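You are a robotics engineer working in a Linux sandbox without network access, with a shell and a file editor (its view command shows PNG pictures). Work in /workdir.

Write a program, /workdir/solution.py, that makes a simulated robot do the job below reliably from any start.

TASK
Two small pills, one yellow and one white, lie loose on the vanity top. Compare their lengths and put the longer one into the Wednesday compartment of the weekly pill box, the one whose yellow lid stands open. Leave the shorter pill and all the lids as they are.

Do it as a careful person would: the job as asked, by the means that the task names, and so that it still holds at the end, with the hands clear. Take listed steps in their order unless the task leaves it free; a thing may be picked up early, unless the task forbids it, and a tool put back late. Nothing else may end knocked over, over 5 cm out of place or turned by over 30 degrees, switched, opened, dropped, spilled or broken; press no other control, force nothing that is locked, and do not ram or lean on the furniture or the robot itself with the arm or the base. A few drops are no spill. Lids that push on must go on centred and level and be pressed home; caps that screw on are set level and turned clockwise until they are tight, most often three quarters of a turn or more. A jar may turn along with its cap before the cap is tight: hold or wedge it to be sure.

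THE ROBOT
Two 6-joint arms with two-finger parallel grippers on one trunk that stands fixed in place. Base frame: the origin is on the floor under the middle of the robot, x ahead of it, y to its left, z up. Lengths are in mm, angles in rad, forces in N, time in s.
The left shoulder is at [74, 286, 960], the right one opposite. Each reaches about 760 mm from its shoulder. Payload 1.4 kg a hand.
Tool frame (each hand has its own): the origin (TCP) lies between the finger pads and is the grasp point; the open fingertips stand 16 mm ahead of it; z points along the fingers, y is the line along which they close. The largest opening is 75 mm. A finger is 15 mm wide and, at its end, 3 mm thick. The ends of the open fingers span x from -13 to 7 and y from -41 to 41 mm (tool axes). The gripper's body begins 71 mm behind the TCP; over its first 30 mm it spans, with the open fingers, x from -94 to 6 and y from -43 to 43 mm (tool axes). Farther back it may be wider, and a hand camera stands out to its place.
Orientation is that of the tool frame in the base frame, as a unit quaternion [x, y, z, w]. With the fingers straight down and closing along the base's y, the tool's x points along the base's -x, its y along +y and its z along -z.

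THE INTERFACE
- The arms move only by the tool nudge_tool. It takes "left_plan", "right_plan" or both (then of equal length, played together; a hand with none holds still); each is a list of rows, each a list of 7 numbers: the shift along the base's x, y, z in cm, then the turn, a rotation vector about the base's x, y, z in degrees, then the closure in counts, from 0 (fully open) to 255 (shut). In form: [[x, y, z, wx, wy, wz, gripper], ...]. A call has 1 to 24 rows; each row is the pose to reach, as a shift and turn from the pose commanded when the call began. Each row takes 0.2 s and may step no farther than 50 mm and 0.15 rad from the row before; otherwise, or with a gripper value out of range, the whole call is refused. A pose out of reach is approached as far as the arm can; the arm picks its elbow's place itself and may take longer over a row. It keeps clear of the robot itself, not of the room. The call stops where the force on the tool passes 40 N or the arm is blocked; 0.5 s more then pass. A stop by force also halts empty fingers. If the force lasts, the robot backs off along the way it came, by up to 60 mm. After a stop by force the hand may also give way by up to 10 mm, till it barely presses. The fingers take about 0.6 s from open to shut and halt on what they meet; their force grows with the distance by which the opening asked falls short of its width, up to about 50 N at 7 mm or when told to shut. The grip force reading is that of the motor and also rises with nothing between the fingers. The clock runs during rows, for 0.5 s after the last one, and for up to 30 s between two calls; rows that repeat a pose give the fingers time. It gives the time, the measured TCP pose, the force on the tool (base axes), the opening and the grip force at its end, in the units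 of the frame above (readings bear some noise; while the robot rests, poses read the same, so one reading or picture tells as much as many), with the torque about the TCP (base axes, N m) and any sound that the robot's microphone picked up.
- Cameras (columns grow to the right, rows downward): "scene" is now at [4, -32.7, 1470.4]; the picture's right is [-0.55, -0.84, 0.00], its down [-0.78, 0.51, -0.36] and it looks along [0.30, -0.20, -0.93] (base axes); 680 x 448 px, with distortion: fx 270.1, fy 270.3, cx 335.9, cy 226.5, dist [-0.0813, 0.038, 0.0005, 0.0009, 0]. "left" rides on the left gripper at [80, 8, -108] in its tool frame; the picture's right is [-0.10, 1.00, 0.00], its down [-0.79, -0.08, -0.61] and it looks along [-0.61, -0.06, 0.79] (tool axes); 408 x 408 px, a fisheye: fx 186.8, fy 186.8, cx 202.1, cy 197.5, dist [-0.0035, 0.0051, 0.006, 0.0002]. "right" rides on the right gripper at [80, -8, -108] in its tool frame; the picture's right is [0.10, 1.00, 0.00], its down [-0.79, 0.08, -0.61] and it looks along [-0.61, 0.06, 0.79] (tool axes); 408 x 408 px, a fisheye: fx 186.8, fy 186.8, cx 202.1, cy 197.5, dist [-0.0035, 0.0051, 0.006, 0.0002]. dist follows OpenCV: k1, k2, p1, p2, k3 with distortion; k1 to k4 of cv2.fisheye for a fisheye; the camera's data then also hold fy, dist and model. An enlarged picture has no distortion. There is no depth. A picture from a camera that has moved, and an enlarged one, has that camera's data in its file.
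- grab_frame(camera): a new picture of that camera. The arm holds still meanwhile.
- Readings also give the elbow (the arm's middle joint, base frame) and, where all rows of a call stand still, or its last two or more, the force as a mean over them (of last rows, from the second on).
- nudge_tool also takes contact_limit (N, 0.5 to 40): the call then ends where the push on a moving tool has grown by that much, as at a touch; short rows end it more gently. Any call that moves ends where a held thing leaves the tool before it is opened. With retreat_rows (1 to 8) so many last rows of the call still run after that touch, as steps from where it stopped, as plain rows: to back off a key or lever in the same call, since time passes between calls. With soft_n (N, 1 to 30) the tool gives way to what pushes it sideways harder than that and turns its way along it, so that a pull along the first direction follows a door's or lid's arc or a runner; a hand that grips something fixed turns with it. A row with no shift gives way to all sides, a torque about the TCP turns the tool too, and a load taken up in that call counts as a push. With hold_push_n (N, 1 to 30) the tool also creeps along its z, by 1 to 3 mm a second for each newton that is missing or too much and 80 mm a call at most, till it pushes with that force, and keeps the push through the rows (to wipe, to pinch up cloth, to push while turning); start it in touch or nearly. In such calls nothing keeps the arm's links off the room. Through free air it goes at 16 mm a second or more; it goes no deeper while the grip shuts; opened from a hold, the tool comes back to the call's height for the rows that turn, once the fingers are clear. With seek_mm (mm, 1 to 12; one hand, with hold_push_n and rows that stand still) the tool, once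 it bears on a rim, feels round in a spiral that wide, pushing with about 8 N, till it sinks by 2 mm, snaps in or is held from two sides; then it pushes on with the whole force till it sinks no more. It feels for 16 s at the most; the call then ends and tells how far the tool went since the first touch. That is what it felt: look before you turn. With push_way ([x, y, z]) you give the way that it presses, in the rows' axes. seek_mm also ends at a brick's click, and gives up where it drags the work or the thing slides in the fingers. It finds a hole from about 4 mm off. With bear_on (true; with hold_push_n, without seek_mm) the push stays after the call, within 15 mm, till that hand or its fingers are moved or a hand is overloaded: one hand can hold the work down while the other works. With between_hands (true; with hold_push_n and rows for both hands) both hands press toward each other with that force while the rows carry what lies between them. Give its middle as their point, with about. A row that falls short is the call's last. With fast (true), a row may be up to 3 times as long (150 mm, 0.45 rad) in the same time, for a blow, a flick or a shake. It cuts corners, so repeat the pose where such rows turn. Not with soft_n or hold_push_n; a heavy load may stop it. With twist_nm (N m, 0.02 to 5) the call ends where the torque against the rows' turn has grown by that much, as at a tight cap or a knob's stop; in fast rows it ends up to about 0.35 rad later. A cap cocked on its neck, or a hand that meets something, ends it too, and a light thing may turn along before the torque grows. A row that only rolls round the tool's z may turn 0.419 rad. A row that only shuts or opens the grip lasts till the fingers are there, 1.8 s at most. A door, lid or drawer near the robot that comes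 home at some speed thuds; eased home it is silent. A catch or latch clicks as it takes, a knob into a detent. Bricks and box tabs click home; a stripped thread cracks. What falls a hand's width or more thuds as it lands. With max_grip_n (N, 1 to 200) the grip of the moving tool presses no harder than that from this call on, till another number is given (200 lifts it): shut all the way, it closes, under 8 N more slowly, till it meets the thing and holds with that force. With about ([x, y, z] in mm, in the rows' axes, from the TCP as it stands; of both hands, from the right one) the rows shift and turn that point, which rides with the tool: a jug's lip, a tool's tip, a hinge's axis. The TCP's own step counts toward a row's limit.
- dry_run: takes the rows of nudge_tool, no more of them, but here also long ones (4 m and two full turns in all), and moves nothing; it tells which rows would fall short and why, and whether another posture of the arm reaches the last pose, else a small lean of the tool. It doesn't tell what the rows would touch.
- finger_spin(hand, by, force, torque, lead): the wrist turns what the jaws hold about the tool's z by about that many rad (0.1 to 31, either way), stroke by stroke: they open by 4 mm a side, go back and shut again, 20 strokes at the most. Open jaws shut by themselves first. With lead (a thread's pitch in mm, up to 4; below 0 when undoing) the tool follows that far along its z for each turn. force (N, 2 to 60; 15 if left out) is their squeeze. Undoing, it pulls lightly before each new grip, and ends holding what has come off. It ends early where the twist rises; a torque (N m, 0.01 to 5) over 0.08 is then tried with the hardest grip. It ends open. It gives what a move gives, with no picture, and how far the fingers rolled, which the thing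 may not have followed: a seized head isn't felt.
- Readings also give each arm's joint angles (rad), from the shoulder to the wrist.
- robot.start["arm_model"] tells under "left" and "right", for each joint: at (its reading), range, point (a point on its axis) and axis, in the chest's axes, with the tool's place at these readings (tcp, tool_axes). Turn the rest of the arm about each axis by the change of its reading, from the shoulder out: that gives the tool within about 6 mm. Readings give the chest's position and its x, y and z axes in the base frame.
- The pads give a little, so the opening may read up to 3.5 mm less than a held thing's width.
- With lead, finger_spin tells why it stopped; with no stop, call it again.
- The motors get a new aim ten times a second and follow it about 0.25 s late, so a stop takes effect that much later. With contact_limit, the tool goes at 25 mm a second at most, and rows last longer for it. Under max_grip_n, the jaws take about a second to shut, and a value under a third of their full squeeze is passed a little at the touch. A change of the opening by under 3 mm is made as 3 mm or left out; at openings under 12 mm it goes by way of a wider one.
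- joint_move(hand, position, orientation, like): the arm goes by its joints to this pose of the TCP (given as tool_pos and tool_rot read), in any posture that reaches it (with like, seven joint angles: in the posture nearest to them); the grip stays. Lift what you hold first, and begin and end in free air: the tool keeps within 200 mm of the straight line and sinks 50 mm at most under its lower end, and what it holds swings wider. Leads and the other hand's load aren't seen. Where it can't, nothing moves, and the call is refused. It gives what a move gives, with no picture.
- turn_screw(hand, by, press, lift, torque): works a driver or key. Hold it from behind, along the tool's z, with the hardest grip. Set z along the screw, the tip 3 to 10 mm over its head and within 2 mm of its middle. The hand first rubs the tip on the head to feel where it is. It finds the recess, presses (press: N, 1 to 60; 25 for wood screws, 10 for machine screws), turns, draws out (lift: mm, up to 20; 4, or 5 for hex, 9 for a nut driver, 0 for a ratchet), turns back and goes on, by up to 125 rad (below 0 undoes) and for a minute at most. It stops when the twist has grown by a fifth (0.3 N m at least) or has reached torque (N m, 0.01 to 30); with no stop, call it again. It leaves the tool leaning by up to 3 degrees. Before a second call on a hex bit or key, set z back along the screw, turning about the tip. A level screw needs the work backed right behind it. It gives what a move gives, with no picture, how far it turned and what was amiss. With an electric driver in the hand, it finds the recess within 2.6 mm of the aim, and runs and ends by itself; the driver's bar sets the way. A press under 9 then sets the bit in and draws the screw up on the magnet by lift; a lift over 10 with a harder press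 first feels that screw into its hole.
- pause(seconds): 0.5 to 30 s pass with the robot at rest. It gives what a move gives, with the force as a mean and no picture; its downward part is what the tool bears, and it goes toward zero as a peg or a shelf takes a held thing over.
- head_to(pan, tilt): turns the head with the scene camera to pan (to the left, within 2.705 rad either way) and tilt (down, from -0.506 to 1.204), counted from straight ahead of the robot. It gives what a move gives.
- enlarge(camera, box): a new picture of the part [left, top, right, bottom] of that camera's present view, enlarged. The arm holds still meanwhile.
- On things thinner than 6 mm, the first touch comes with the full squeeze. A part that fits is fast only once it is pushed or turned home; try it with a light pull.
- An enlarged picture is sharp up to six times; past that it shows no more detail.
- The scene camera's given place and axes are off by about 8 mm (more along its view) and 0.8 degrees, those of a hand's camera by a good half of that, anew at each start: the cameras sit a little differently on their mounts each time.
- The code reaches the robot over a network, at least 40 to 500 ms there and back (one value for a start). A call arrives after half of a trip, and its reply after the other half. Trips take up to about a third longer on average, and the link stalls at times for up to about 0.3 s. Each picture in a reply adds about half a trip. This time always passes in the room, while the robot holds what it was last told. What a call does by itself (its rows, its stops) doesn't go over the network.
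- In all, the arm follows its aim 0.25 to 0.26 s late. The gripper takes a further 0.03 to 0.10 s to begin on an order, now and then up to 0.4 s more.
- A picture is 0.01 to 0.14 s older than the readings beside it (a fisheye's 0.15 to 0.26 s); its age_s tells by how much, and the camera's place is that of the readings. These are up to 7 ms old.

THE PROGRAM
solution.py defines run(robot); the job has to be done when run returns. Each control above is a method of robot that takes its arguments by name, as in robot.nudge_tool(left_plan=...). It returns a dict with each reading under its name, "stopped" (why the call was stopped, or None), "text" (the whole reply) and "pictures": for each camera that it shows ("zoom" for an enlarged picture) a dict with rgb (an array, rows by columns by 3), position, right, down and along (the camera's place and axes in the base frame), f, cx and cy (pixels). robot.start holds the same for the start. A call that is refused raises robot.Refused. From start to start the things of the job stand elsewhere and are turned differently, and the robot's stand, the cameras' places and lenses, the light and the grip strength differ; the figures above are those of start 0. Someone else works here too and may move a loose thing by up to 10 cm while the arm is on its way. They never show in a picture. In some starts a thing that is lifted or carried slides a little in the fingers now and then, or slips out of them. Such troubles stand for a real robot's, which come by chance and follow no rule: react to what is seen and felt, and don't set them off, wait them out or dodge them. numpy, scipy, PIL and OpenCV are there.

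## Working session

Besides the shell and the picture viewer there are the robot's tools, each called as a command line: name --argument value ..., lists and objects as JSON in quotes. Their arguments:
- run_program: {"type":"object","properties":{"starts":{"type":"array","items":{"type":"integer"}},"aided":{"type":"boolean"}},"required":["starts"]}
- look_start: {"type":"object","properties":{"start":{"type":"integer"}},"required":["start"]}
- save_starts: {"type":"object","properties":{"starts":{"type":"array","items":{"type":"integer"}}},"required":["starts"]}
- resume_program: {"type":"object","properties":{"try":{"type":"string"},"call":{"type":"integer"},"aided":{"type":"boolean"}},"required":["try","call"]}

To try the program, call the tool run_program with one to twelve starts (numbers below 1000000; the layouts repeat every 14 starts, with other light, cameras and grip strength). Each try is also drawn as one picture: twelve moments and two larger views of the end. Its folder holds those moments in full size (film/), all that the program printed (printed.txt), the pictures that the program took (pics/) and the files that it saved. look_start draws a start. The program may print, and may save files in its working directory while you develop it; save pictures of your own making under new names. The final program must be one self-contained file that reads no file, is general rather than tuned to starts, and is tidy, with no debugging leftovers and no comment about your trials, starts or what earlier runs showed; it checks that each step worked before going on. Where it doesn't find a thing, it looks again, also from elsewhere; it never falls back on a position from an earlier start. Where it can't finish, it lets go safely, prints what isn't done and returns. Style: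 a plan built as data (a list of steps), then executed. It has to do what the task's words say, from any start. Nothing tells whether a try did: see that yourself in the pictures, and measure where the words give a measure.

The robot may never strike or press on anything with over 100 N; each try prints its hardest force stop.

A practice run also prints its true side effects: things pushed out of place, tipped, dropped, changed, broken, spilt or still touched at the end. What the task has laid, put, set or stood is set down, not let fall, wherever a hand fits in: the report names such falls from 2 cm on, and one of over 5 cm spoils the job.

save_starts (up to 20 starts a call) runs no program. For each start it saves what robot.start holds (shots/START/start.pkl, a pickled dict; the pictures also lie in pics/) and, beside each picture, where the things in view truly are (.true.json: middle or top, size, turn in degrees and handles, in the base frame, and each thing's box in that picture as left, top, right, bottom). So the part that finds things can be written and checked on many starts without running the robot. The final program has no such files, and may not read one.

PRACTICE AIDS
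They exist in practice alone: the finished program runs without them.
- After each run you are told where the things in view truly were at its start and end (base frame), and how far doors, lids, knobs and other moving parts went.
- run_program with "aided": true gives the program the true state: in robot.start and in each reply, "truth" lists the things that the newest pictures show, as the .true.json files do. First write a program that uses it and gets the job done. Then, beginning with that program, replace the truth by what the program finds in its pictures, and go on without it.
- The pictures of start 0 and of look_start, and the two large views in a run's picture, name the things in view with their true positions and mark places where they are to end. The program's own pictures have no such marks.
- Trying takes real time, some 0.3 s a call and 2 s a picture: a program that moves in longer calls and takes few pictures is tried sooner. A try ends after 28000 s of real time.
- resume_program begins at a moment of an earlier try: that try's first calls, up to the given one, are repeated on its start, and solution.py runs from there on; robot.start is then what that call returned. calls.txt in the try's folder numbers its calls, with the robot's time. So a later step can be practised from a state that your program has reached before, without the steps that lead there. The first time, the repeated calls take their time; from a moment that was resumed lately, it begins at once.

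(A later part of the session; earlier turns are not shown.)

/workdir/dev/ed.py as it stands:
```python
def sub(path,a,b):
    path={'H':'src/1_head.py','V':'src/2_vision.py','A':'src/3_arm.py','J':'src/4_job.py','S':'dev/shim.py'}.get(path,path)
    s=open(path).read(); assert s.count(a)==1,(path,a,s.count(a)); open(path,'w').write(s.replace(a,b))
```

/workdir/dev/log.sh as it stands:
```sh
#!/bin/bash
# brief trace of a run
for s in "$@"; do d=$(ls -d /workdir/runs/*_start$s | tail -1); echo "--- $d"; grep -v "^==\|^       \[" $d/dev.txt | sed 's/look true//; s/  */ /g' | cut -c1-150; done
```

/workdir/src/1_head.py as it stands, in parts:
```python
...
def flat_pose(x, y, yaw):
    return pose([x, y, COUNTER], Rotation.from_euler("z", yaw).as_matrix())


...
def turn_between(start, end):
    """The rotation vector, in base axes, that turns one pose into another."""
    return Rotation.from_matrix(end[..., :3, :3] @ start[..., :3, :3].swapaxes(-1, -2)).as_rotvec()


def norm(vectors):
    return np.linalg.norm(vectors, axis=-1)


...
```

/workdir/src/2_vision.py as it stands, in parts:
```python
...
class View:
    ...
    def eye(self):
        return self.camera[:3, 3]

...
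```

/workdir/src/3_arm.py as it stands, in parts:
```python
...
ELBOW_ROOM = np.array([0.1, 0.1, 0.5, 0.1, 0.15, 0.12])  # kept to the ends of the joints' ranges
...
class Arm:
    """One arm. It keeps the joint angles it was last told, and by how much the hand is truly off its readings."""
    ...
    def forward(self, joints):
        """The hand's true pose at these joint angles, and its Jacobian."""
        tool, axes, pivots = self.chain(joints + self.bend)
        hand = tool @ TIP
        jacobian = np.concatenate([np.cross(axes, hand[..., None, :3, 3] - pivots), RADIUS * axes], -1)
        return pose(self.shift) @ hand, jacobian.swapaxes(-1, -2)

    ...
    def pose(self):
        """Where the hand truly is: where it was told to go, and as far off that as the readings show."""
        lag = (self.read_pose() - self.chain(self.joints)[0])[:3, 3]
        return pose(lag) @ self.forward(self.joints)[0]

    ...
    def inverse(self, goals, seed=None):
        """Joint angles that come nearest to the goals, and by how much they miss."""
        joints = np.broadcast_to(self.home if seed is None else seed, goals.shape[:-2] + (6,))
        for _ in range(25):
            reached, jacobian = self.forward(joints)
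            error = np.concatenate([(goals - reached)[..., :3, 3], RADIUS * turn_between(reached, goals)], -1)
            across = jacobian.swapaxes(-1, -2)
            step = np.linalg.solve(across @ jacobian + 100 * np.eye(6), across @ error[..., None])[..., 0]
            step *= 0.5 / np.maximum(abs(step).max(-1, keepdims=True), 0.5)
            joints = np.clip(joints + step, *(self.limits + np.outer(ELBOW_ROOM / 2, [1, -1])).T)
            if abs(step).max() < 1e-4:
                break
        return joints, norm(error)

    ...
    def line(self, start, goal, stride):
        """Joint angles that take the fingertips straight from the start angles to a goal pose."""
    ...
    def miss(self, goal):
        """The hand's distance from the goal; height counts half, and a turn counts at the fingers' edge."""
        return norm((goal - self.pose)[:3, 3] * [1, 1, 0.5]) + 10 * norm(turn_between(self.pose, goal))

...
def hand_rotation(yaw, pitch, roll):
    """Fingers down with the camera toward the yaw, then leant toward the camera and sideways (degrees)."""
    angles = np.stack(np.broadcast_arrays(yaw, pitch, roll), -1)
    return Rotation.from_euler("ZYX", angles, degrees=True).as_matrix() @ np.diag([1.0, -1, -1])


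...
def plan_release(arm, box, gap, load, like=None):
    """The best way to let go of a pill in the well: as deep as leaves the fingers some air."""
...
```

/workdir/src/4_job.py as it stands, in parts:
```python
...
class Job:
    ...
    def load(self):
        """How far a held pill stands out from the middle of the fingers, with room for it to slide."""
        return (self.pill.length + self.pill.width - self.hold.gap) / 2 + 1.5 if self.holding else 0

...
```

run_program --starts '[421113,976661,63,77,91,105]'

```text
start 421113: the program ran to its end; ended at 198 s after 71 calls; force stops 0; side effects: none; picture: runs/030_start421113/film.png
truly, at the start (base frame, mm): Wednesday well top [600.0, -31.0, 802.0], turned 115.0 degrees; Wednesday lid middle [570.0, -45.0, 842.0], turned to 120.0 degrees (shut 0.0, open 125.0); Sunday lid middle [557.0, 64.0, 824.0], turned to -0.0 degrees (shut 0.0, open 125.0); Saturday lid middle [568.0, 40.0, 824.0], turned to -0.0 degrees (shut 0.0, open 125.0); Friday lid middle [579.0, 16.0, 824.0], turned to -0.0 degrees (shut 0.0, open 125.0); Thursday lid middle [590.0, -7.0, 824.0], turned to -0.0 degrees (shut 0.0, open 125.0); pill box middle [589.0, -8.0, 811.0], turned 115.0 degrees; Tuesday lid middle [612.0, -54.0, 824.0], turned to -0.0 degrees (shut 0.0, open 125.0); Monday lid middle [623.0, -78.0, 824.0], turned to -0.0 degrees (shut 0.0, open 125.0)
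truly, at the end (base frame, mm): fish oil capsule middle [602.0, -16.0, 807.0], turned -85.0 degrees; Wednesday well top [590.0, -19.0, 802.0], turned 114.0 degrees
truly, parts that move: Wednesday lid turns from 0 (shut) to 125 (open) degrees: 120 at the start, 120 to 120 on the way, 120 at the end; Sunday lid turns from 0 (shut) to 125 (open) degrees: -0 at the start, -0 to -0 on the way, -0 at the end; Saturday lid turns from 0 (shut) to 125 (open) degrees: -0 at the start, -0 to -0 on the way, -0 at the end; Friday lid turns from 0 (shut) to 125 (open) degrees: -0 at the start, -0 to -0 on the way, -0 at the end; Thursday lid turns from 0 (shut) to 125 (open) degrees: -0 at the start, -0 to -0 on the way, 0 at the end; Tuesday lid turns from 0 (shut) to 125 (open) degrees: -0 at the start, -0 to -0 on the way, -0 at the end; Monday lid turns from 0 (shut) to 125 (open) degrees: -0 at the start, -0 to -0 on the way, -0 at the end; grooming drawer slides from 0 (shut) to 380 (open) mm: 0 at the start, 0 to 0 on the way, 0 at the end
the white pill is 8 mm long, the yellow pill is 16 mm long
done: the yellow pill is in the Wednesday well

start 976661: the program ran to its end; ended at 216 s after 92 calls; force stops 0; side effects: none; picture: runs/030_start976661/film.png
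truly, at the start (base frame, mm): Wednesday well top [600.0, -31.0, 802.0], turned 115.0 degrees; Wednesday lid middle [570.0, -45.0, 842.0], turned to 120.0 degrees (shut 0.0, open 125.0); Sunday lid middle [557.0, 64.0, 824.0], turned to -0.0 degrees (shut 0.0, open 125.0); Saturday lid middle [568.0, 40.0, 824.0], turned to -0.0 degrees (shut 0.0, open 125.0); Friday lid middle [579.0, 17.0, 824.0], turned to -0.0 degrees (shut 0.0, open 125.0); Thursday lid middle [590.0, -7.0, 824.0], turned to -0.0 degrees (shut 0.0, open 125.0); pill box middle [589.0, -7.0, 811.0], turned 115.0 degrees; Tuesday lid middle [612.0, -54.0, 824.0], turned to -0.0 degrees (shut 0.0, open 125.0); Monday lid middle [623.0, -78.0, 824.0], turned to -0.0 degrees (shut 0.0, open 125.0)
truly, at the end (base frame, mm): fish oil capsule middle [603.0, -23.0, 807.0], turned -65.0 degrees; Wednesday well top [595.0, -24.0, 802.0], turned 115.0 degrees
truly, parts that move: Wednesday lid turns from 0 (shut) to 125 (open) degrees: 120 at the start, 120 to 120 on the way, 120 at the end; Sunday lid turns from 0 (shut) to 125 (open) degrees: -0 at the start, -0 to -0 on the way, -0 at the end; Saturday lid turns from 0 (shut) to 125 (open) degrees: -0 at the start, -0 to -0 on the way, -0 at the end; Friday lid turns from 0 (shut) to 125 (open) degrees: -0 at the start, -0 to -0 on the way, -0 at the end; Thursday lid turns from 0 (shut) to 125 (open) degrees: -0 at the start, -0 to -0 on the way, -0 at the end; Tuesday lid turns from 0 (shut) to 125 (open) degrees: -0 at the start, -0 to -0 on the way, -0 at the end; Monday lid turns from 0 (shut) to 125 (open) degrees: -0 at the start, -0 to -0 on the way, -0 at the end; grooming drawer slides from 0 (shut) to 380 (open) mm: 0 at the start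, 0 to 0 on the way, 0 at the end
the white pill is 8 mm long, the yellow pill is 16 mm long
done: the yellow pill is in the Wednesday well

start 63: the program ran to its end; ended at 230 s after 81 calls; force stops 0; side effects: none; picture: runs/030_start63/film.png
truly, at the start (base frame, mm): Wednesday well top [600.0, -31.0, 802.0], turned 115.0 degrees; Wednesday lid middle [570.0, -45.0, 842.0], turned to 120.0 degrees (shut 0.0, open 125.0); Sunday lid middle [557.0, 64.0, 824.0], turned to -0.0 degrees (shut 0.0, open 125.0); Saturday lid middle [568.0, 40.0, 824.0], turned to -0.0 degrees (shut 0.0, open 125.0); Friday lid middle [579.0, 16.0, 824.0], turned to -0.0 degrees (shut 0.0, open 125.0); Thursday lid middle [590.0, -7.0, 824.0], turned to -0.0 degrees (shut 0.0, open 125.0); pill box middle [589.0, -8.0, 811.0], turned 115.0 degrees; Tuesday lid middle [612.0, -54.0, 824.0], turned to -0.0 degrees (shut 0.0, open 125.0); Monday lid middle [623.0, -78.0, 824.0], turned to -0.0 degrees (shut 0.0, open 125.0)
truly, at the end (base frame, mm): fish oil capsule middle [605.0, -26.0, 807.0], turned -52.0 degrees; Wednesday well top [599.0, -31.0, 802.0], turned 115.0 degrees
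truly, parts that move: Wednesday lid turns from 0 (shut) to 125 (open) degrees: 120 at the start, 120 to 120 on the way, 120 at the end; Sunday lid turns from 0 (shut) to 125 (open) degrees: -0 at the start, -0 to -0 on the way, -0 at the end; Saturday lid turns from 0 (shut) to 125 (open) degrees: -0 at the start, -0 to -0 on the way, -0 at the end; Friday lid turns from 0 (shut) to 125 (open) degrees: -0 at the start, -0 to -0 on the way, -0 at the end; Thursday lid turns from 0 (shut) to 125 (open) degrees: -0 at the start, -0 to -0 on the way, -0 at the end; Tuesday lid turns from 0 (shut) to 125 (open) degrees: -0 at the start, -0 to -0 on the way, -0 at the end; Monday lid turns from 0 (shut) to 125 (open) degrees: -0 at the start, -0 to -0 on the way, -0 at the end; grooming drawer slides from 0 (shut) to 380 (open) mm: 0 at the start, 0 to 0 on the way, 0 at the end
the white pill is 8 mm long, the yellow pill is 16 mm long
done: the yellow pill is in the Wednesday well

start 77: the program ran to its end; ended at 186 s after 77 calls; force stops 0; side effects: none; picture: runs/030_start77/film.png
truly, at the start (base frame, mm): Wednesday well top [600.0, -31.0, 802.0], turned 115.0 degrees; Wednesday lid middle [570.0, -45.0, 842.0], turned to 120.0 degrees (shut 0.0, open 125.0); Sunday lid middle [557.0, 64.0, 824.0], turned to -0.0 degrees (shut 0.0, open 125.0); Saturday lid middle [568.0, 40.0, 824.0], turned to -0.0 degrees (shut 0.0, open 125.0); Friday lid middle [579.0, 17.0, 824.0], turned to -0.0 degrees (shut 0.0, open 125.0); Thursday lid middle [590.0, -7.0, 824.0], turned to -0.0 degrees (shut 0.0, open 125.0); pill box middle [589.0, -7.0, 811.0], turned 115.0 degrees; Tuesday lid middle [612.0, -54.0, 824.0], turned to -0.0 degrees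 (shut 0.0, open 125.0); Monday lid middle [623.0, -78.0, 824.0], turned to -0.0 degrees (shut 0.0, open 125.0)
truly, at the end (base frame, mm): fish oil capsule middle [581.0, -13.0, 807.0], turned -74.0 degrees; Wednesday well top [581.0, -12.0, 802.0], turned 114.0 degrees
truly, parts that move: Wednesday lid turns from 0 (shut) to 125 (open) degrees: 120 at the start, 120 to 120 on the way, 120 at the end; Sunday lid turns from 0 (shut) to 125 (open) degrees: -0 at the start, -0 to -0 on the way, -0 at the end; Saturday lid turns from 0 (shut) to 125 (open) degrees: -0 at the start, -0 to -0 on the way, -0 at the end; Friday lid turns from 0 (shut) to 125 (open) degrees: -0 at the start, -0 to -0 on the way, -0 at the end; Thursday lid turns from 0 (shut) to 125 (open) degrees: -0 at the start, -0 to -0 on the way, -0 at the end; Tuesday lid turns from 0 (shut) to 125 (open) degrees: -0 at the start, -0 to -0 on the way, -0 at the end; Monday lid turns from 0 (shut) to 125 (open) degrees: -0 at the start, -0 to -0 on the way, -0 at the end; grooming drawer slides from 0 (shut) to 380 (open) mm: 0 at the start, 0 to 0 on the way, 0 at the end
the white pill is 8 mm long, the yellow pill is 16 mm long
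done: the yellow pill is in the Wednesday well

start 91: the program ran to its end; ended at 194 s after 76 calls; force stops 0; side effects: none; picture: runs/030_start91/film.png
truly, at the start (base frame, mm): Wednesday well top [600.0, -31.0, 802.0], turned 115.0 degrees; Wednesday lid middle [570.0, -45.0, 842.0], turned to 120.0 degrees (shut 0.0, open 125.0); Sunday lid middle [557.0, 64.0, 824.0], turned to -0.0 degrees (shut 0.0, open 125.0); Saturday lid middle [568.0, 40.0, 824.0], turned to -0.0 degrees (shut 0.0, open 125.0); Friday lid middle [579.0, 17.0, 824.0], turned to -0.0 degrees (shut 0.0, open 125.0); Thursday lid middle [590.0, -7.0, 824.0], turned to -0.0 degrees (shut 0.0, open 125.0); pill box middle [589.0, -7.0, 811.0], turned 115.0 degrees; Tuesday lid middle [612.0, -54.0, 824.0], turned to -0.0 degrees (shut 0.0, open 125.0); Monday lid middle [623.0, -78.0, 824.0], turned to -0.0 degrees (shut 0.0, open 125.0)
truly, at the end (base frame, mm): fish oil capsule middle [594.0, -23.0, 807.0], turned -109.0 degrees; Wednesday well top [586.0, -24.0, 802.0], turned 114.0 degrees
truly, parts that move: Wednesday lid turns from 0 (shut) to 125 (open) degrees: 120 at the start, 120 to 120 on the way, 120 at the end; Sunday lid turns from 0 (shut) to 125 (open) degrees: -0 at the start, -0 to -0 on the way, -0 at the end; Saturday lid turns from 0 (shut) to 125 (open) degrees: -0 at the start, -0 to -0 on the way, -0 at the end; Friday lid turns from 0 (shut) to 125 (open) degrees: -0 at the start, -0 to -0 on the way, -0 at the end; Thursday lid turns from 0 (shut) to 125 (open) degrees: -0 at the start, -0 to -0 on the way, -0 at the end; Tuesday lid turns from 0 (shut) to 125 (open) degrees: -0 at the start, -0 to -0 on the way,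 -0 at the end; Monday lid turns from 0 (shut) to 125 (open) degrees: -0 at the start, -0 to -0 on the way, -0 at the end; grooming drawer slides from 0 (shut) to 380 (open) mm: 0 at the start, 0 to 0 on the way, 0 at the end
the white pill is 8 mm long, the yellow pill is 16 mm long
done: the yellow pill is in the Wednesday well

start 105: the program ran to its end; ended at 170 s after 70 calls; force stops 0; side effects: none; picture: runs/030_start105/film.png
truly, at the start (base frame, mm): Wednesday well top [600.0, -31.0, 802.0], turned 115.0 degrees; Wednesday lid middle [570.0, -45.0, 842.0], turned to 120.0 degrees (shut 0.0, open 125.0); Sunday lid middle [557.0, 64.0, 824.0], turned to -0.0 degrees (shut 0.0, open 125.0); Saturday lid middle [568.0, 40.0, 824.0], turned to -0.0 degrees (shut 0.0, open 125.0); Friday lid middle [579.0, 16.0, 824.0], turned to -0.0 degrees (shut 0.0, open 125.0); Thursday lid middle [590.0, -7.0, 824.0], turned to -0.0 degrees (shut 0.0, open 125.0); pill box middle [589.0, -8.0, 811.0], turned 115.0 degrees; Tuesday lid middle [612.0, -54.0, 824.0], turned to -0.0 degrees (shut 0.0, open 125.0); Monday lid middle [623.0, -78.0, 824.0], turned to -0.0 degrees (shut 0.0, open 125.0)
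truly, at the end (base frame, mm): fish oil capsule middle [583.0, -26.0, 807.0], turned 18.0 degrees; Wednesday well top [577.0, -20.0, 802.0], turned 114.0 degrees
truly, parts that move: Wednesday lid turns from 0 (shut) to 125 (open) degrees: 120 at the start, 120 to 120.4 on the way, 120.4 at the end; Sunday lid turns from 0 (shut) to 125 (open) degrees: -0 at the start, -0 to -0 on the way, -0 at the end; Saturday lid turns from 0 (shut) to 125 (open) degrees: -0 at the start, -0 to -0 on the way, -0 at the end; Friday lid turns from 0 (shut) to 125 (open) degrees: -0 at the start, -0 to -0 on the way, -0 at the end; Thursday lid turns from 0 (shut) to 125 (open) degrees: -0 at the start, -0 to -0 on the way, 0 at the end; Tuesday lid turns from 0 (shut) to 125 (open) degrees: -0 at the start, -0 to -0 on the way, -0 at the end; Monday lid turns from 0 (shut) to 125 (open) degrees: -0 at the start, -0 to -0 on the way, -0 at the end; grooming drawer slides from 0 (shut) to 380 (open) mm: 0 at the start, 0 to 0 on the way, 0 at the end
the white pill is 8 mm long, the yellow pill is 16 mm long
done: the yellow pill is in the Wednesday well
```

```bash
cd /workdir && cat dev/shim.py; dev/log.sh 77 105
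```

```text
# ======== DEV SHIM (not part of the solution) ========
import pickle as _pk, traceback as _tb, time as _tm
np.set_printoptions(linewidth=200,suppress=True,precision=1)
_LOG=[]; _TXT=[]; _J={}
def _say(*a): _TXT.append(' '.join(str(x) for x in a))
def _ypr(T): return Rotation.from_matrix(T[:3,:3]@np.diag([1,-1,-1])).as_euler('ZYX',degrees=True)
class _Rb:
    def __init__(s,r): s.r=r; s.start=r.start; s.Refused=r.Refused; s.n=0; _LOG.append(('start',{},r.start))
    def __getattr__(s,k):
        f=getattr(s.r,k)
        def g(**kw):
            r=f(**kw); s.n+=1; _LOG.append((k,kw,r))
            if k=='nudge_tool':
                h='left' if 'left_plan' in kw else 'right'
                ex=[l for l in r['text'].split('\n') if not l.startswith(('time_s','left_','right_','chest','head ','left joints','right joints','truth'))]
                if ex or r['stopped']: _say(f'  !#{s.n}',h,r['stopped'],str(ex)[:300],r[h+'_tool_pos'],r[h+'_finger_gap'])
            return r
        return g
def _wrap(cls,name,post):
    f=getattr(cls,name)
    def g(s,*a,**k):
        r=f(s,*a,**k); post(s,r,*a); return r
    setattr(cls,name,g)
def _look(s,r,*a):
    j=_J['j']; _LOG.append(('placed',{},dict(camera=r[0].camera,true=r[1],box=j.box,hold=j.hold and j.hold.pose)))
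    h=j.release if j.holding and j.release else j.hold
    _say(f'  #{s.robot.n} look true',r[1][:3,3],'miss',(r[1]-s.pose)[:3,3],'%.1f'%np.degrees(norm(turn_between(s.pose,r[1]))),'vs',(np.linalg.inv(h.pose)@r[1])[:3,3] if h else '','gap',s.gap)
_wrap(Arm,'look',_look)
_wrap(Arm,'find_own_tips',lambda s,r:_say('  tips',None if s.tip is None else (s.tip-TIP)[:3,3]))
_wrap(Arm,'grip',lambda s,r,o:_say(f'  #{s.robot.n} grip %.1f ->'%o,s.gap,s.reading[s.name+'_grip_force']) if o<19 or s.tip is not None else None)
def _bx(b): return f'{b[:2,3]} %.1f'%np.degrees(np.arctan2(b[1,0],b[0,0]))
def _pl(ps): return [f'{p.colour[0]} {p.middle} h{np.degrees(p.heading)%180:.0f} {p.length:.1f}x{p.width:.1f}' for p in ps.values()]
def _jl(s,r): _TXT[-1]+=' box '+(_bx(s.box) if r[1] else '-')
_wrap(Job,'look',_jl)
def _sp(s,r,v): _say('      ',_pl({c:s.pills[c] for c in sorted(r)}))
_wrap(Job,'spot_pills',_sp)
_run=run
_init=Job.__init__
def _i(s,r): _init(s,r); _J['j']=s
Job.__init__=_i
def _step(name,f):
    def g(job,*a):
        _say(f'== {name} (#{job.robot.n})')
        try: r=f(job,*a)
        except Setback as e: _say('  SETBACK',e); raise
        if f.__name__=='survey': _say('  box',_bx(job.box),_pl(job.pills),'head',job.head_error[:3,3]); _LOG.append(('survey',{},dict(box=job.box,head=job.head_error)))
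        h=job.release if f.__name__=='carry' else job.hold
        if f.__name__ in('choose_hand','close_in','carry') and h: _say('  ',job.arm.name,'hold',h.pose[:3,3],_ypr(h.pose),'in box',_ypr(np.linalg.inv(job.box)@h.pose),'gap %.1f open %.1f score %.1f'%(h.gap,h.opening,h.score))
        return r
    return g
for _k,_v in list(globals().items()):
    if isinstance(_v,list) and _v and isinstance(_v[0],tuple) and len(_v[0])==2 and callable(_v[0][1]) and not _k.startswith('_'):
        _v[:]=[(n,_step(n,f)) for n,f in _v]
def run(robot):
    try: _run(_Rb(robot))
    except Exception: _say(_tb.format_exc()); print('CRASH',_tb.format_exc()[-600:])
    finally:
        open('dev.txt','w').write('\n'.join(_TXT)+'\n'); _pk.dump(_LOG,open('log.pkl','wb'))
--- /workdir/runs/030_start77
 box [607.2 -45.8] 114.6 ['w [496.2 -10.8 803. ] h87 8.2x7.5', 'y [506.2 210.2 803. ] h56 15.5x8.1'] head [-2.3 0.2 2.6]
 left hold [506.9 211.2 800.8] [-124. 8. 0.] in box [121.4 8. 0. ] gap 8.1 open 16.1 score 15.0
 tips [ 3.4 -1.7 1.2]
 #25 grip 16.1 -> 14.9 0.0
 #26 [512.5 196.8 882.8] miss [ 7.4 -14.6 -0.6] 4.9 vs [ -2.7 -12.7 -82.4] gap 14.9 box -
 #30 [506.4 211.3 883.7] miss [ 0.3 0.6 -0.2] 0.4 vs [-11.8 0.2 -82. ] gap 14.9 box -
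 #33 [506.9 211. 833.6] miss [ 0.5 -0. 0.4] 0.4 vs [ -4.6 -0.4 -32.4] gap 14.9 box -
 #36 [451.9 225.4 831.6] miss [ 1. 1.2 -0.4] 0.1 vs [ -6. -0.3 -30.2] gap 14.9 box -
 #38 [450.3 225. 814.5] miss [0. 0.3 0.2] 0.2 vs [ -2.3 0.9 -13.5] gap 14.9 box -
 left hold [450.8 224.1 800.8] [-120.1 8. 0. ] in box [125.3 8. 0. ] gap 8.1 open 16.1 score 15.0
 #40 [451.5 223.6 800.9] miss [-0.1 -0.3 0.4] 0.3 vs [ 0.1 -0.9 -0.1] gap 14.9 box -
 #41 grip 0.0 -> 6.5 9.1
 #45 [526.1 96.1 820.6] miss [-3.7 0.6 -0.6] 1.3 vs [139.4 4.5 -86.7] gap 6.5
 #48 [601. -46.4 855.6] miss [-6.2 -0.1 -2.1] 0.8 vs [-17.4 -1.1 -36.3] gap 6.5
 #55 [589.3 -32.8 807.9] miss [-1. 6.2 -3.2] 0.1 vs [ 21.4 -14.8 -6.2] gap 6.5 box [592.1 -30.3] 113.6
 #57 [591.6 -39.8 843. ] miss [ 0.3 -8.6 3.2] 1.2 vs [-20.2 -3.8 -20.2] gap 6.5 box [592.5 -31.8] 113.7
 #59 [591.8 -32.2 837.1] miss [ 0.2 -0. -0.1] 0.5 vs [ -9.9 -0.7 -18.4] gap 6.5 box [592.4 -31.5] 113.8
 #61 [591.6 -31.5 833.6] miss [0.5 1. 0.8] 0.8 vs [ -7.8 0.9 -14.7] gap 6.5 box [592.4 -31.6] 113.6
 left hold [592.9 -31.7 817. ] [113.6 30. -8. ] in box [ 0. 30. -8.] gap 6.5 open 10.5 score -2.9
 #63 [591.7 -32.4 811.7] miss [-1.1 -0.7 -0.8] 0.5 vs [ 2.5 -2. 4.4] gap 6.5 box [591.3 -30.6] 113.8
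 #65 [593.6 -29.5 817.8] miss [1.6 0.9 0.9] 0.4 vs [ 1.1 1.7 -1.3] gap 6.5 box [590. -28.8] 114.1
 #67 [589.3 -28.5 813.1] miss [-0.6 -0.4 -0.3] 0.5 vs [ 5.7 -2.2 0.9] gap 6.5 box [589.3 -28.1] 113.9
 #68 grip 10.5 -> 10.3 0.0
 #74 [537.4 -34. 897.3] miss [-2. 1.8 -2.6] 1.4 vs [ 164.9 -204.2 -120.6] gap 10.3 box [588. -26.] 114.0
--- /workdir/runs/030_start105
 box [600.5 -40.2] 115.4 ['w [488.9 -6.8 803. ] h87 8.4x7.7', 'y [496. 214.7 803. ] h56 15.6x8.0'] head [ 4.1 -0.3 -4.7]
 left hold [496. 214.7 800. ] [-124. 0. 0.] in box [120.6 0. 0. ] gap 8.0 open 16.0 score 15.2
 tips [0.1 4. 6. ]
 #25 grip 16.0 -> 17.3 0.0
 #26 [491.4 205. 880.9] miss [-3.1 -9.4 -2. ] 4.6 vs [ 10.7 -1.7 -80.9] gap 17.3 box -
 #30 [495.8 213.9 831. ] miss [ 0.2 -0.9 0.2] 0.3 vs [ 0.7 -0.3 -31. ] gap 17.3 box -
 #32 [496.3 216.1 813.2] miss [0.4 0.9 0.2] 0.1 vs [ -1.2 0.3 -13.2] gap 17.3 box -
 left hold [496.1 215. 800. ] [-120.6 0. 0. ] in box [124. 0. 0.] gap 8.0 open 16.0 score 15.2
 #34 [496.6 214.6 800.1] miss [ 0.1 -0.8 0.1] 0.3 vs [ 0.1 -0.6 -0.1] gap 17.3 box -
 #35 grip 0.0 -> 6.1 51.2
 #39 [537.9 111.2 821.2] miss [-1.3 3. -1. ] 0.5 vs [139.9 30.5 -80.2] gap 6.5
 #42 [593.4 -37.5 853.6] miss [-2.8 6.8 -6.4] 0.2 vs [-13.3 3.3 -35. ] gap 6.5
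 #49 [577.6 -32.1 805.8] miss [-2.4 -2.5 3.4] 0.9 vs [ 20.7 -18. -4.1] gap 6.5 box [581. -29.7] 114.2
 #53 [582.3 -35.6 835.5] miss [ 2.3 -4.9 -0.6] 1.9 vs [-14.1 -2.2 -14.4] gap 6.5 box [579.3 -30.2] 114.1
 #55 [576.1 -30.1 838.1] miss [0.1 0.2 0.3] 0.4 vs [ -9.1 -0.7 -19.4] gap 6.5 box [579.4 -30.3] 114.1
 #57 [578.9 -29.6 831.6] miss [ 0.4 0.7 -0.1] 0.1 vs [ -6.2 1.2 -13.2] gap 6.5 box [579.3 -30.2] 114.0
 left hold [579.9 -30.3 817. ] [114. 30. -8.] in box [-0. 30. -8.] gap 6.5 open 10.5 score -1.9
 #59 [580.1 -30.5 819.2] miss [ 0.6 -0.1 0.5] 0.5 vs [-1.4 0.3 -1.8] gap 6.5 box [579.4 -30.1] 114.2
 #60 grip 10.5 -> 10.4 0.0
 #67 [528.5 -36.4 897.6] miss [-1.7 0.7 -0.6] 1.0 vs [ 200. -155.8 -97.6] gap 10.4 box [578.1 -28.7] 114.2
```

View /workdir/runs/030_start77/film.png

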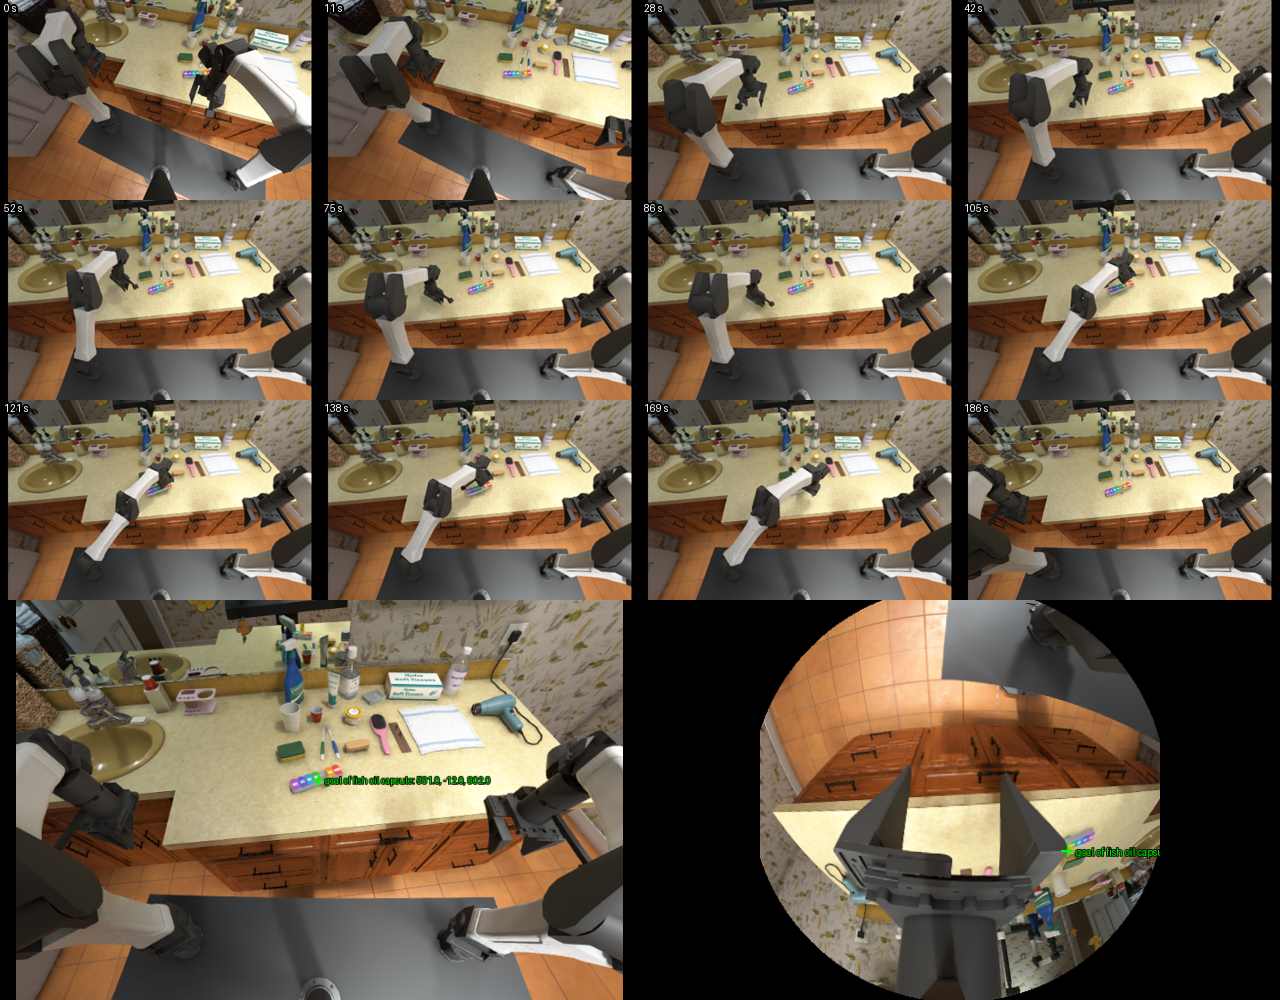

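```bash
cd /workdir && cat > dev/t_calls.py <<'EOF'
import sys,pickle,glob,numpy as np
np.set_printoptions(linewidth=220,suppress=True,precision=3)
d=sorted(glob.glob(f'runs/*_start{sys.argv[1]}'))[-1]; a,b=int(sys.argv[2]),int(sys.argv[3])
L=pickle.load(open(d+'/log.pkl','rb')); n=0
print(np.array(L[0][2]['arm_model']['left']['range']).T)
t=0
for k,kw,r in L[1:]:
    if k in('placed','survey'): continue
    n+=1
    if a<=n<=b and k=='nudge_tool':
        h='left' if 'left_plan' in kw else 'right'; P=np.array(kw[h+'_plan'])
        print(n,h[0],len(P),'dt %.1f'%(r['time_s']-t),'last',(P[-1,:3]*10).round(1),P[-1,3:6].round(1),'pos',r[h+'_tool_pos'],'q',np.array(r[h+'_joint angles']),r['stopped'],'F',r[h+'_wrist_force'])
        if len(sys.argv)>4 and n==int(sys.argv[4]): print((P*[10,10,10,1,1,1,1]).round(1)); print(r['text'])
    t=r.get('time_s',t)
EOF
python3 dev/t_calls.py 77 42 70 50; python3 dev/t_calls.py 105 37 62
```

```text
[[-2.583 -1.536  0.     0.035 -1.536  0.035 -2.059]
 [ 3.019  2.059  0.     3.054  1.536  3.107  2.059]]
42 l 17 dt 4.0 last [ 0.1  0.3 17.1] [0.2 0.1 0.3] pos [440.9, 238.4, 833.1] q [0.087 0.539 0.    1.723 0.803 1.648 1.194] None F [-1.0, 0.2, -0.2]
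44 l 19 dt 5.1 last [  70.  -131.     1.9] [  2.6 -13.3 -58.9] pos [512.1, 109.1, 838.1] q [0.365 0.782 0.    1.304 0.721 1.583 0.443] None F [-4.8, 2.9, 0.5]
46 l 4 dt 2.0 last [ 3.8  1.8 34.8] [-0.8  0.3 -1. ] pos [514.0, 109.9, 863.0] q [0.358 0.78  0.    1.204 0.836 1.567 0.424] None F [-9.8, 3.3, -1.8]
47 l 23 dt 5.2 last [  68.3 -138.9   -2.6] [  8.5 -23.9 -58. ] pos [586.3, -28.3, 872.9] q [ 0.56   1.169  0.     0.524  0.833  1.471 -0.435] None F [-12.0, 7.6, -0.5]
49 l 18 dt 4.8 last [  3.2   5.2 -21.6] [ 1.1  2.  -0.2] pos [586.3, -25.7, 844.1] q [ 0.555  1.319  0.     0.316  0.946  1.459 -0.45 ] None F [-1.3, 1.1, -0.3]
50 l 14 dt 3.5 last [-2.4  1.1 -5.6] [ 0.5  0.8 -0. ] pos [584.8, -24.6, 844.2] q [ 0.553  1.321  0.     0.307  0.96   1.457 -0.456] None F [-3.0, 2.0, 1.2]
[[  1.4  -4.   -7.6   0.5  -0.7  -0.5 255. ]
 [ -5.7   6.6   0.3   0.2   2.1   0.7 255. ]
 [  0.4  -3.9 -10.9   0.7  -0.5  -0.6 255. ]
 [ -5.1   5.7  -0.7   0.2   1.9   0.5 255. ]
 [ -0.1  -3.  -10.    0.7  -0.3  -0.5 255. ]
 [ -4.6   4.8  -1.6   0.3   1.7   0.4 255. ]
 [ -0.6  -2.2  -9.    0.6  -0.   -0.4 255. ]
 [ -4.1   4.   -2.6   0.3   1.5   0.3 255. ]
 [ -1.1  -1.3  -8.1   0.6   0.2  -0.3 255. ]
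 [ -3.5   3.1  -3.5   0.4   1.2   0.2 255. ]
 [ -1.6  -0.4  -7.2   0.5   0.4  -0.2 255. ]
 [ -3.    2.2  -4.4   0.4   1.    0.1 255. ]
 [ -2.1   0.5  -6.2   0.5   0.6  -0.1 255. ]
 [ -2.4   1.1  -5.6   0.5   0.8  -0.  255. ]]
time_s: 113.7
left_tool_pos: [584.8, -24.6, 844.2]
left_tool_rot: [0.478, 0.833, -0.068, 0.269]
left_wrist_force: [-3.0, 2.0, 1.2]
left_torque: [-0.04, -0.05, 0.03]
left_finger_gap: 6.5
left_grip_force: 8.2
left_joint angles: [0.553, 1.321, 0.0, 0.307, 0.96, 1.457, -0.456]
left_elbow: [295.0, 155.0, 1024.9]
right_tool_pos: [227.5, -418.7, 994.9]
right_tool_rot: [0.001, 1.0, -0.002, -0.005]
right_wrist_force: [-1.8, 2.6, -1.6]
right_torque: [-0.01, 0.07, -0.07]
right_finger_gap: 75.1
right_grip_force: 0.0
right_joint angles: [-0.506, -0.105, 0.0, 1.868, 1.388, 1.58, -0.504]
right_elbow: [53.0, -296.0, 1223.1]
left joints allow a turn about the tool's z of: [1.571, 0.0]
chest position: [-0.0, -0.0, 960.0]
chest axes: [[1.0, 0.0, 0.0], [0.0, 1.0, 0.0], [0.0, 0.0, 1.0]]
head pan, tilt: [-0.002, 0.981]
51 l 14 dt 3.4 last [-2.4  1.1 -5.2] [ 0.5  0.7 -0. ] pos [583.5, -25.0, 840.1] q [ 0.557  1.332  0.     0.304  0.962  1.459 -0.452] None F [1.3, 0.5, 0.0]
52 l 14 dt 3.4 last [-2.4  1.1 -4.9] [ 0.4  0.7 -0. ] pos [578.1, -18.4, 821.9] q [ 0.552  1.396  0.     0.227  1.021  1.459 -0.449] None F [0.3, 1.1, -3.1]
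53 l 14 dt 3.4 last [-2.4  1.1 -4.6] [ 0.4  0.7 -0. ] pos [578.7, -23.7, 829.8] q [ 0.559  1.337  0.     0.325  0.962  1.461 -0.452] None F [3.3, -1.4, 1.5]
54 l 14 dt 3.5 last [-2.4  1.1 -4.4] [ 0.4  0.7 -0. ] pos [577.0, -21.7, 829.3] q [ 0.557  1.326  0.     0.344  0.962  1.459 -0.452] None F [-4.8, 2.9, 0.8]
56 l 23 dt 6.0 last [ 3.4  0.3 39.9] [-3.1 -4.9 -0.8] pos [577.9, -19.2, 860.6] q [ 0.552  1.096  0.     0.705  0.75   1.449 -0.468] None F [3.4, -1.6, 0.4]
58 l 15 dt 4.4 last [ 0.   7.2 -3.2] [-0.7 -0.6  0.7] pos [577.9, -11.5, 854.7] q [ 0.539  1.045  0.     0.829  0.667  1.445 -0.461] None F [4.0, -1.9, 0.2]
60 l 20 dt 5.5 last [ 0.5  2.1 -6.5] [-2.7  5.6 -4.2] pos [578.8, -10.3, 851.9] q [ 0.503  1.157  0.     0.607  0.838  1.309 -0.513] None F [-6.6, 3.4, -1.2]
62 l 16 dt 4.6 last [  1.3  -0.1 -15.7] [-0.1  0.8  0.1] pos [580.2, -10.4, 830.9] q [ 0.497  1.206  0.     0.588  0.824  1.299 -0.508] None F [10.8, -6.0, 0.5]
64 l 14 dt 3.9 last [-0.2  1.8  0.7] [-0.1 -0.5  0. ] pos [580.4, -8.4, 836.1] q [ 0.497  1.166  0.     0.653  0.789  1.304 -0.511] None F [-10.4, 5.4, -1.1]
66 l 13 dt 3.7 last [-2.7  0.9 -0.8] [0.  0.4 0.2] pos [576.8, -7.0, 831.8] q [ 0.497  1.155  0.     0.684  0.778  1.302 -0.506] None F [5.3, -3.1, -0.4]
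68 l 4 dt 2.0 last [0. 0. 0.] [0. 0. 0.] pos [577.4, -7.6, 837.2] q [ 0.497  1.155  0.     0.663  0.794  1.302 -0.506] None F [5.5, -3.1, 1.1]
69 l 18 dt 4.2 last [-2.7 -0.1 22.3] [-0.1 -0.4 -0.1] pos [573.6, -7.3, 854.6] q [ 0.501  1.121  0.     0.665  0.826  1.304 -0.504] None F [5.1, -3.6, 0.4]
70 l 6 dt 1.8 last [-6.3 -2.7 52.9] [-1.1 -1.6 -0. ] pos [569.1, -6.9, 899.4] q [ 0.503  1.063  0.     0.609  0.915  1.304 -0.503] None F [0.2, 0.0, -2.1]
[[-2.583 -1.536  0.     0.035 -1.536  0.035 -2.059]
 [ 3.019  2.059  0.     3.054  1.536  3.107  2.059]]
38 l 14 dt 4.1 last [  36.5 -108.6    1.8] [  1.5 -17.  -50.5] pos [535.0, 120.9, 839.3] q [0.297 0.953 0.    0.99  0.949 1.504 0.501] None F [-11.3, 4.2, -0.3]
40 l 3 dt 1.8 last [ 0.8  0.8 34.9] [ 0.  -0.2 -0.5] pos [536.9, 121.3, 867.6] q [0.295 0.949 0.    0.883 1.059 1.503 0.489] None F [-4.3, 1.9, -2.1]
41 l 22 dt 5.0 last [  46.8 -150.6   -4.4] [ 10.  -29.5 -64.1] pos [585.5, -30.4, 873.7] q [ 0.569  1.239  0.     0.377  0.923  1.487 -0.436] None F [2.6, -2.1, -0.1]
43 l 19 dt 5.1 last [ -3.5   0.4 -23.6] [ 1.5  2.  -0.2] pos [581.2, -32.4, 842.0] q [ 0.576  1.321  0.     0.321  0.941  1.489 -0.442] None F [4.8, -3.4, 0.4]
44 l 14 dt 3.4 last [-2.4  1.2 -5.3] [ 0.5  0.7 -0. ] pos [577.9, -29.3, 838.9] q [ 0.576  1.311  0.     0.346  0.948  1.492 -0.442] None F [-2.7, 1.4, -0.1]
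45 l 14 dt 3.4 last [-2.3  1.2 -5. ] [ 0.5  0.7 -0. ] pos [576.8, -27.5, 830.3] q [ 0.572  1.304  0.     0.389  0.923  1.489 -0.44 ] None F [6.5, -4.3, -1.2]
46 l 14 dt 3.3 last [-2.3  1.2 -4.7] [ 0.4  0.7 -0. ] pos [575.3, -26.4, 828.6] q [ 0.574  1.304  0.     0.394  0.929  1.492 -0.443] None F [4.9, -3.0, 1.1]
47 l 14 dt 3.5 last [-2.3  1.2 -4.4] [ 0.4  0.7 -0. ] pos [573.0, -26.2, 828.9] q [ 0.576  1.353  0.     0.29   0.997  1.492 -0.442] None F [1.0, 0.0, 0.9]
48 l 14 dt 3.3 last [-2.3  1.2 -4.2] [ 0.4  0.7 -0. ] pos [573.4, -23.4, 823.3] q [ 0.571  1.396  0.     0.218  1.033  1.491 -0.44 ] None F [-0.7, 1.0, -0.3]
50 l 22 dt 5.8 last [ 7.  3. 38.] [-3.4 -4.8 -0.6] pos [574.5, -20.0, 851.1] q [ 0.562  1.117  0.     0.695  0.764  1.471 -0.459] None F [-4.7, 2.7, -1.3]
51 l 13 dt 3.2 last [ 0.3 -0.5  1. ] [ 0.  0. -0.] pos [574.4, -20.5, 851.6] q [ 0.562  1.121  0.     0.686  0.77   1.473 -0.457] None F [-0.5, 1.0, -1.3]
52 l 13 dt 3.2 last [ 0.4 -0.3  1. ] [ 0.  0. -0.] pos [574.9, -21.2, 852.8] q [ 0.562  1.129  0.     0.661  0.785  1.471 -0.456] None F [-2.8, 2.1, -1.7]
54 l 16 dt 4.6 last [-5.1  6.6 -0.2] [-3.6  4.5 -3.7] pos [569.9, -14.4, 856.3] q [ 0.524  1.131  0.     0.635  0.846  1.34  -0.496] None F [-4.0, 2.9, -1.3]
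56 l 15 dt 4.5 last [ 0.9  0.2 -8.2] [-0.2  0.3 -0. ] pos [572.4, -14.5, 849.9] q [ 0.518  1.148  0.     0.627  0.838  1.33  -0.499] None F [4.9, -2.4, 1.0]
58 l 16 dt 4.5 last [  1.2   0.2 -14.9] [ 0.1  0.1 -0. ] pos [573.0, -15.4, 837.1] q [ 0.52   1.154  0.     0.67   0.787  1.332 -0.497] None F [-9.5, 6.7, -0.8]
60 l 4 dt 1.9 last [0. 0. 0.] [0. 0. 0.] pos [573.6, -15.2, 835.9] q [ 0.518  1.154  0.     0.674  0.782  1.332 -0.497] None F [3.7, -2.8, 0.6]
61 l 18 dt 4.2 last [-2.8 -1.1 21.6] [ 0.3  0.4 -0. ] pos [570.7, -16.3, 857.2] q [ 0.524  1.164  0.     0.565  0.888  1.333 -0.496] None F [0.3, 0.7, -0.6]
62 l 6 dt 1.8 last [-6.2 -2.7 52.8] [-1.1 -1.6 -0. ] pos [566.5, -17.2, 903.1] q [ 0.529  1.129  0.     0.459  1.004  1.335 -0.492] None F [3.9, -1.7, -0.5]
```

```bash
cd /workdir && cat > dev/t_ik.py <<'EOF'
import sys,pickle,time; sys.path.insert(0,'dev')
exec(''.join(open(f'{sys.argv[1]}/{f}.py').read() for f in ('1_head','2_vision','3_arm')))
np.set_printoptions(linewidth=200,suppress=True,precision=2)
class Rb: pass
rb=Rb(); rb.start=pickle.load(open('shots/7/start.pkl','rb')); arm=Arm(rb,'left')
R=hand_rotation(115,30,-16); out=np.array([0.85,-0.52,0])
for d in (-10,0,2,4,6,8,10,14,20,40):
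    goal=pose(np.array([600,-31,840])+d*out,R); q,miss=arm.inverse(goal); got=arm.forward(q)[0]
    path=arm.line(arm.inverse(pose(np.array([590,-25,860]),R))[0],goal,4); P=arm.forward(path)[0][:,:3,3]
    print(d,'elbow %.3f'%q[2],'off',(got-goal)[:3,3],'turn %.1f'%np.degrees(norm(turn_between(got,goal))),'line end',P[-1]-goal[:3,3],'lowest %.1f'%P[:,2].min())
t=time.time(); plan_release(arm,flat_pose(600,-31,np.radians(115)),6.4,9); print('plan %.1f s'%(time.time()-t))
EOF
echo OLD; python3 dev/t_ik.py src_v2
python3 - <<'EOF'
import sys; sys.path.insert(0,'dev')
from ed import sub
sub('A','''        """Joint angles that come nearest to the goals, and by how much they miss."""
        joints = np.broadcast_to(self.home if seed is None else seed, goals.shape[:-2] + (6,))
''','''        """Joint angles that come nearest to the goals, and by how much they miss."""
        def solve(jacobian, error):
            across = jacobian.swapaxes(-1, -2)
            return np.linalg.solve(across @ jacobian + 100 * np.eye(6), across @ error[..., None])[..., 0]

        low, high = (self.limits + np.outer(ELBOW_ROOM / 2, [1, -1])).T
        joints = np.broadcast_to(self.home if seed is None else seed, goals.shape[:-2] + (6,))
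''')
sub('A','''            across = jacobian.swapaxes(-1, -2)
            step = np.linalg.solve(across @ jacobian + 100 * np.eye(6), across @ error[..., None])[..., 0]
            step *= 0.5 / np.maximum(abs(step).max(-1, keepdims=True), 0.5)
            joints = np.clip(joints + step, *(self.limits + np.outer(ELBOW_ROOM / 2, [1, -1])).T)
''','''            free = np.where(solve(jacobian, error) < 0, joints > low, joints < high)
            step = solve(jacobian * free[..., None, :], error)
            step *= 0.5 / np.maximum(abs(step).max(-1, keepdims=True), 0.5)
            joints = np.clip(joints + step, low, high)
''')
EOF
echo NEW; python3 dev/t_ik.py src
```

```text
OLD
-10 elbow 0.605 off [-0.  0. -0.] turn 0.0 line end [-0.  0. -0.] lowest 840.0
0 elbow 0.285 off [-2.98  1.93 -6.15] turn 0.8 line end [-2.98  1.93 -6.15] lowest 833.8
2 elbow 0.285 off [ -7.42   4.82 -14.77] turn 1.9 line end [ -7.42   4.82 -14.77] lowest 825.2
4 elbow 0.285 off [-11.84   7.69 -22.77] turn 3.0 line end [-11.84   7.69 -22.77] lowest 817.2
6 elbow 0.285 off [-16.26  10.55 -30.25] turn 4.0 line end [-16.26  10.55 -30.25] lowest 809.8
8 elbow 0.285 off [-20.66  13.41 -37.28] turn 5.0 line end [-20.66  13.41 -37.28] lowest 802.7
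10 elbow 0.285 off [-25.06  16.26 -43.91] turn 6.0 line end [-25.06  16.26 -43.91] lowest 796.1
14 elbow 0.285 off [-33.86  21.96 -56.15] turn 7.8 line end [-33.86  21.96 -56.15] lowest 783.9
20 elbow 0.285 off [-47.05  30.5  -72.4 ] turn 10.5 line end [-47.05  30.5  -72.4 ] lowest 767.6
40 elbow 0.285 off [ -91.54   59.22 -113.81] turn 18.5 line end [ -91.54   59.22 -113.81] lowest 726.2
plan 0.3 s
NEW
-10 elbow 0.605 off [-0.  0. -0.] turn 0.0 line end [-0.  0. -0.] lowest 840.0
0 elbow 0.285 off [-0.27  0.18 -0.07] turn 0.2 line end [-0.27  0.18 -0.07] lowest 839.9
2 elbow 0.285 off [-0.68  0.44 -0.19] turn 0.5 line end [-0.68  0.44 -0.19] lowest 839.8
4 elbow 0.285 off [-1.1   0.71 -0.3 ] turn 0.9 line end [-1.1   0.71 -0.3 ] lowest 839.7
6 elbow 0.285 off [-1.51  0.98 -0.4 ] turn 1.2 line end [-1.51  0.98 -0.4 ] lowest 839.6
8 elbow 0.285 off [-1.93  1.25 -0.51] turn 1.5 line end [-1.93  1.25 -0.51] lowest 839.5
10 elbow 0.285 off [-2.35  1.52 -0.62] turn 1.8 line end [-2.35  1.52 -0.62] lowest 839.4
14 elbow 0.285 off [-3.19  2.06 -0.83] turn 2.5 line end [-3.19  2.06 -0.83] lowest 839.2
20 elbow 0.285 off [-4.48  2.89 -1.14] turn 3.5 line end [-4.48  2.89 -1.14] lowest 838.9
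40 elbow 0.285 off [-8.95  5.76 -2.09] turn 6.7 line end [-8.95  5.76 -2.09] lowest 837.9
plan 0.4 s
```

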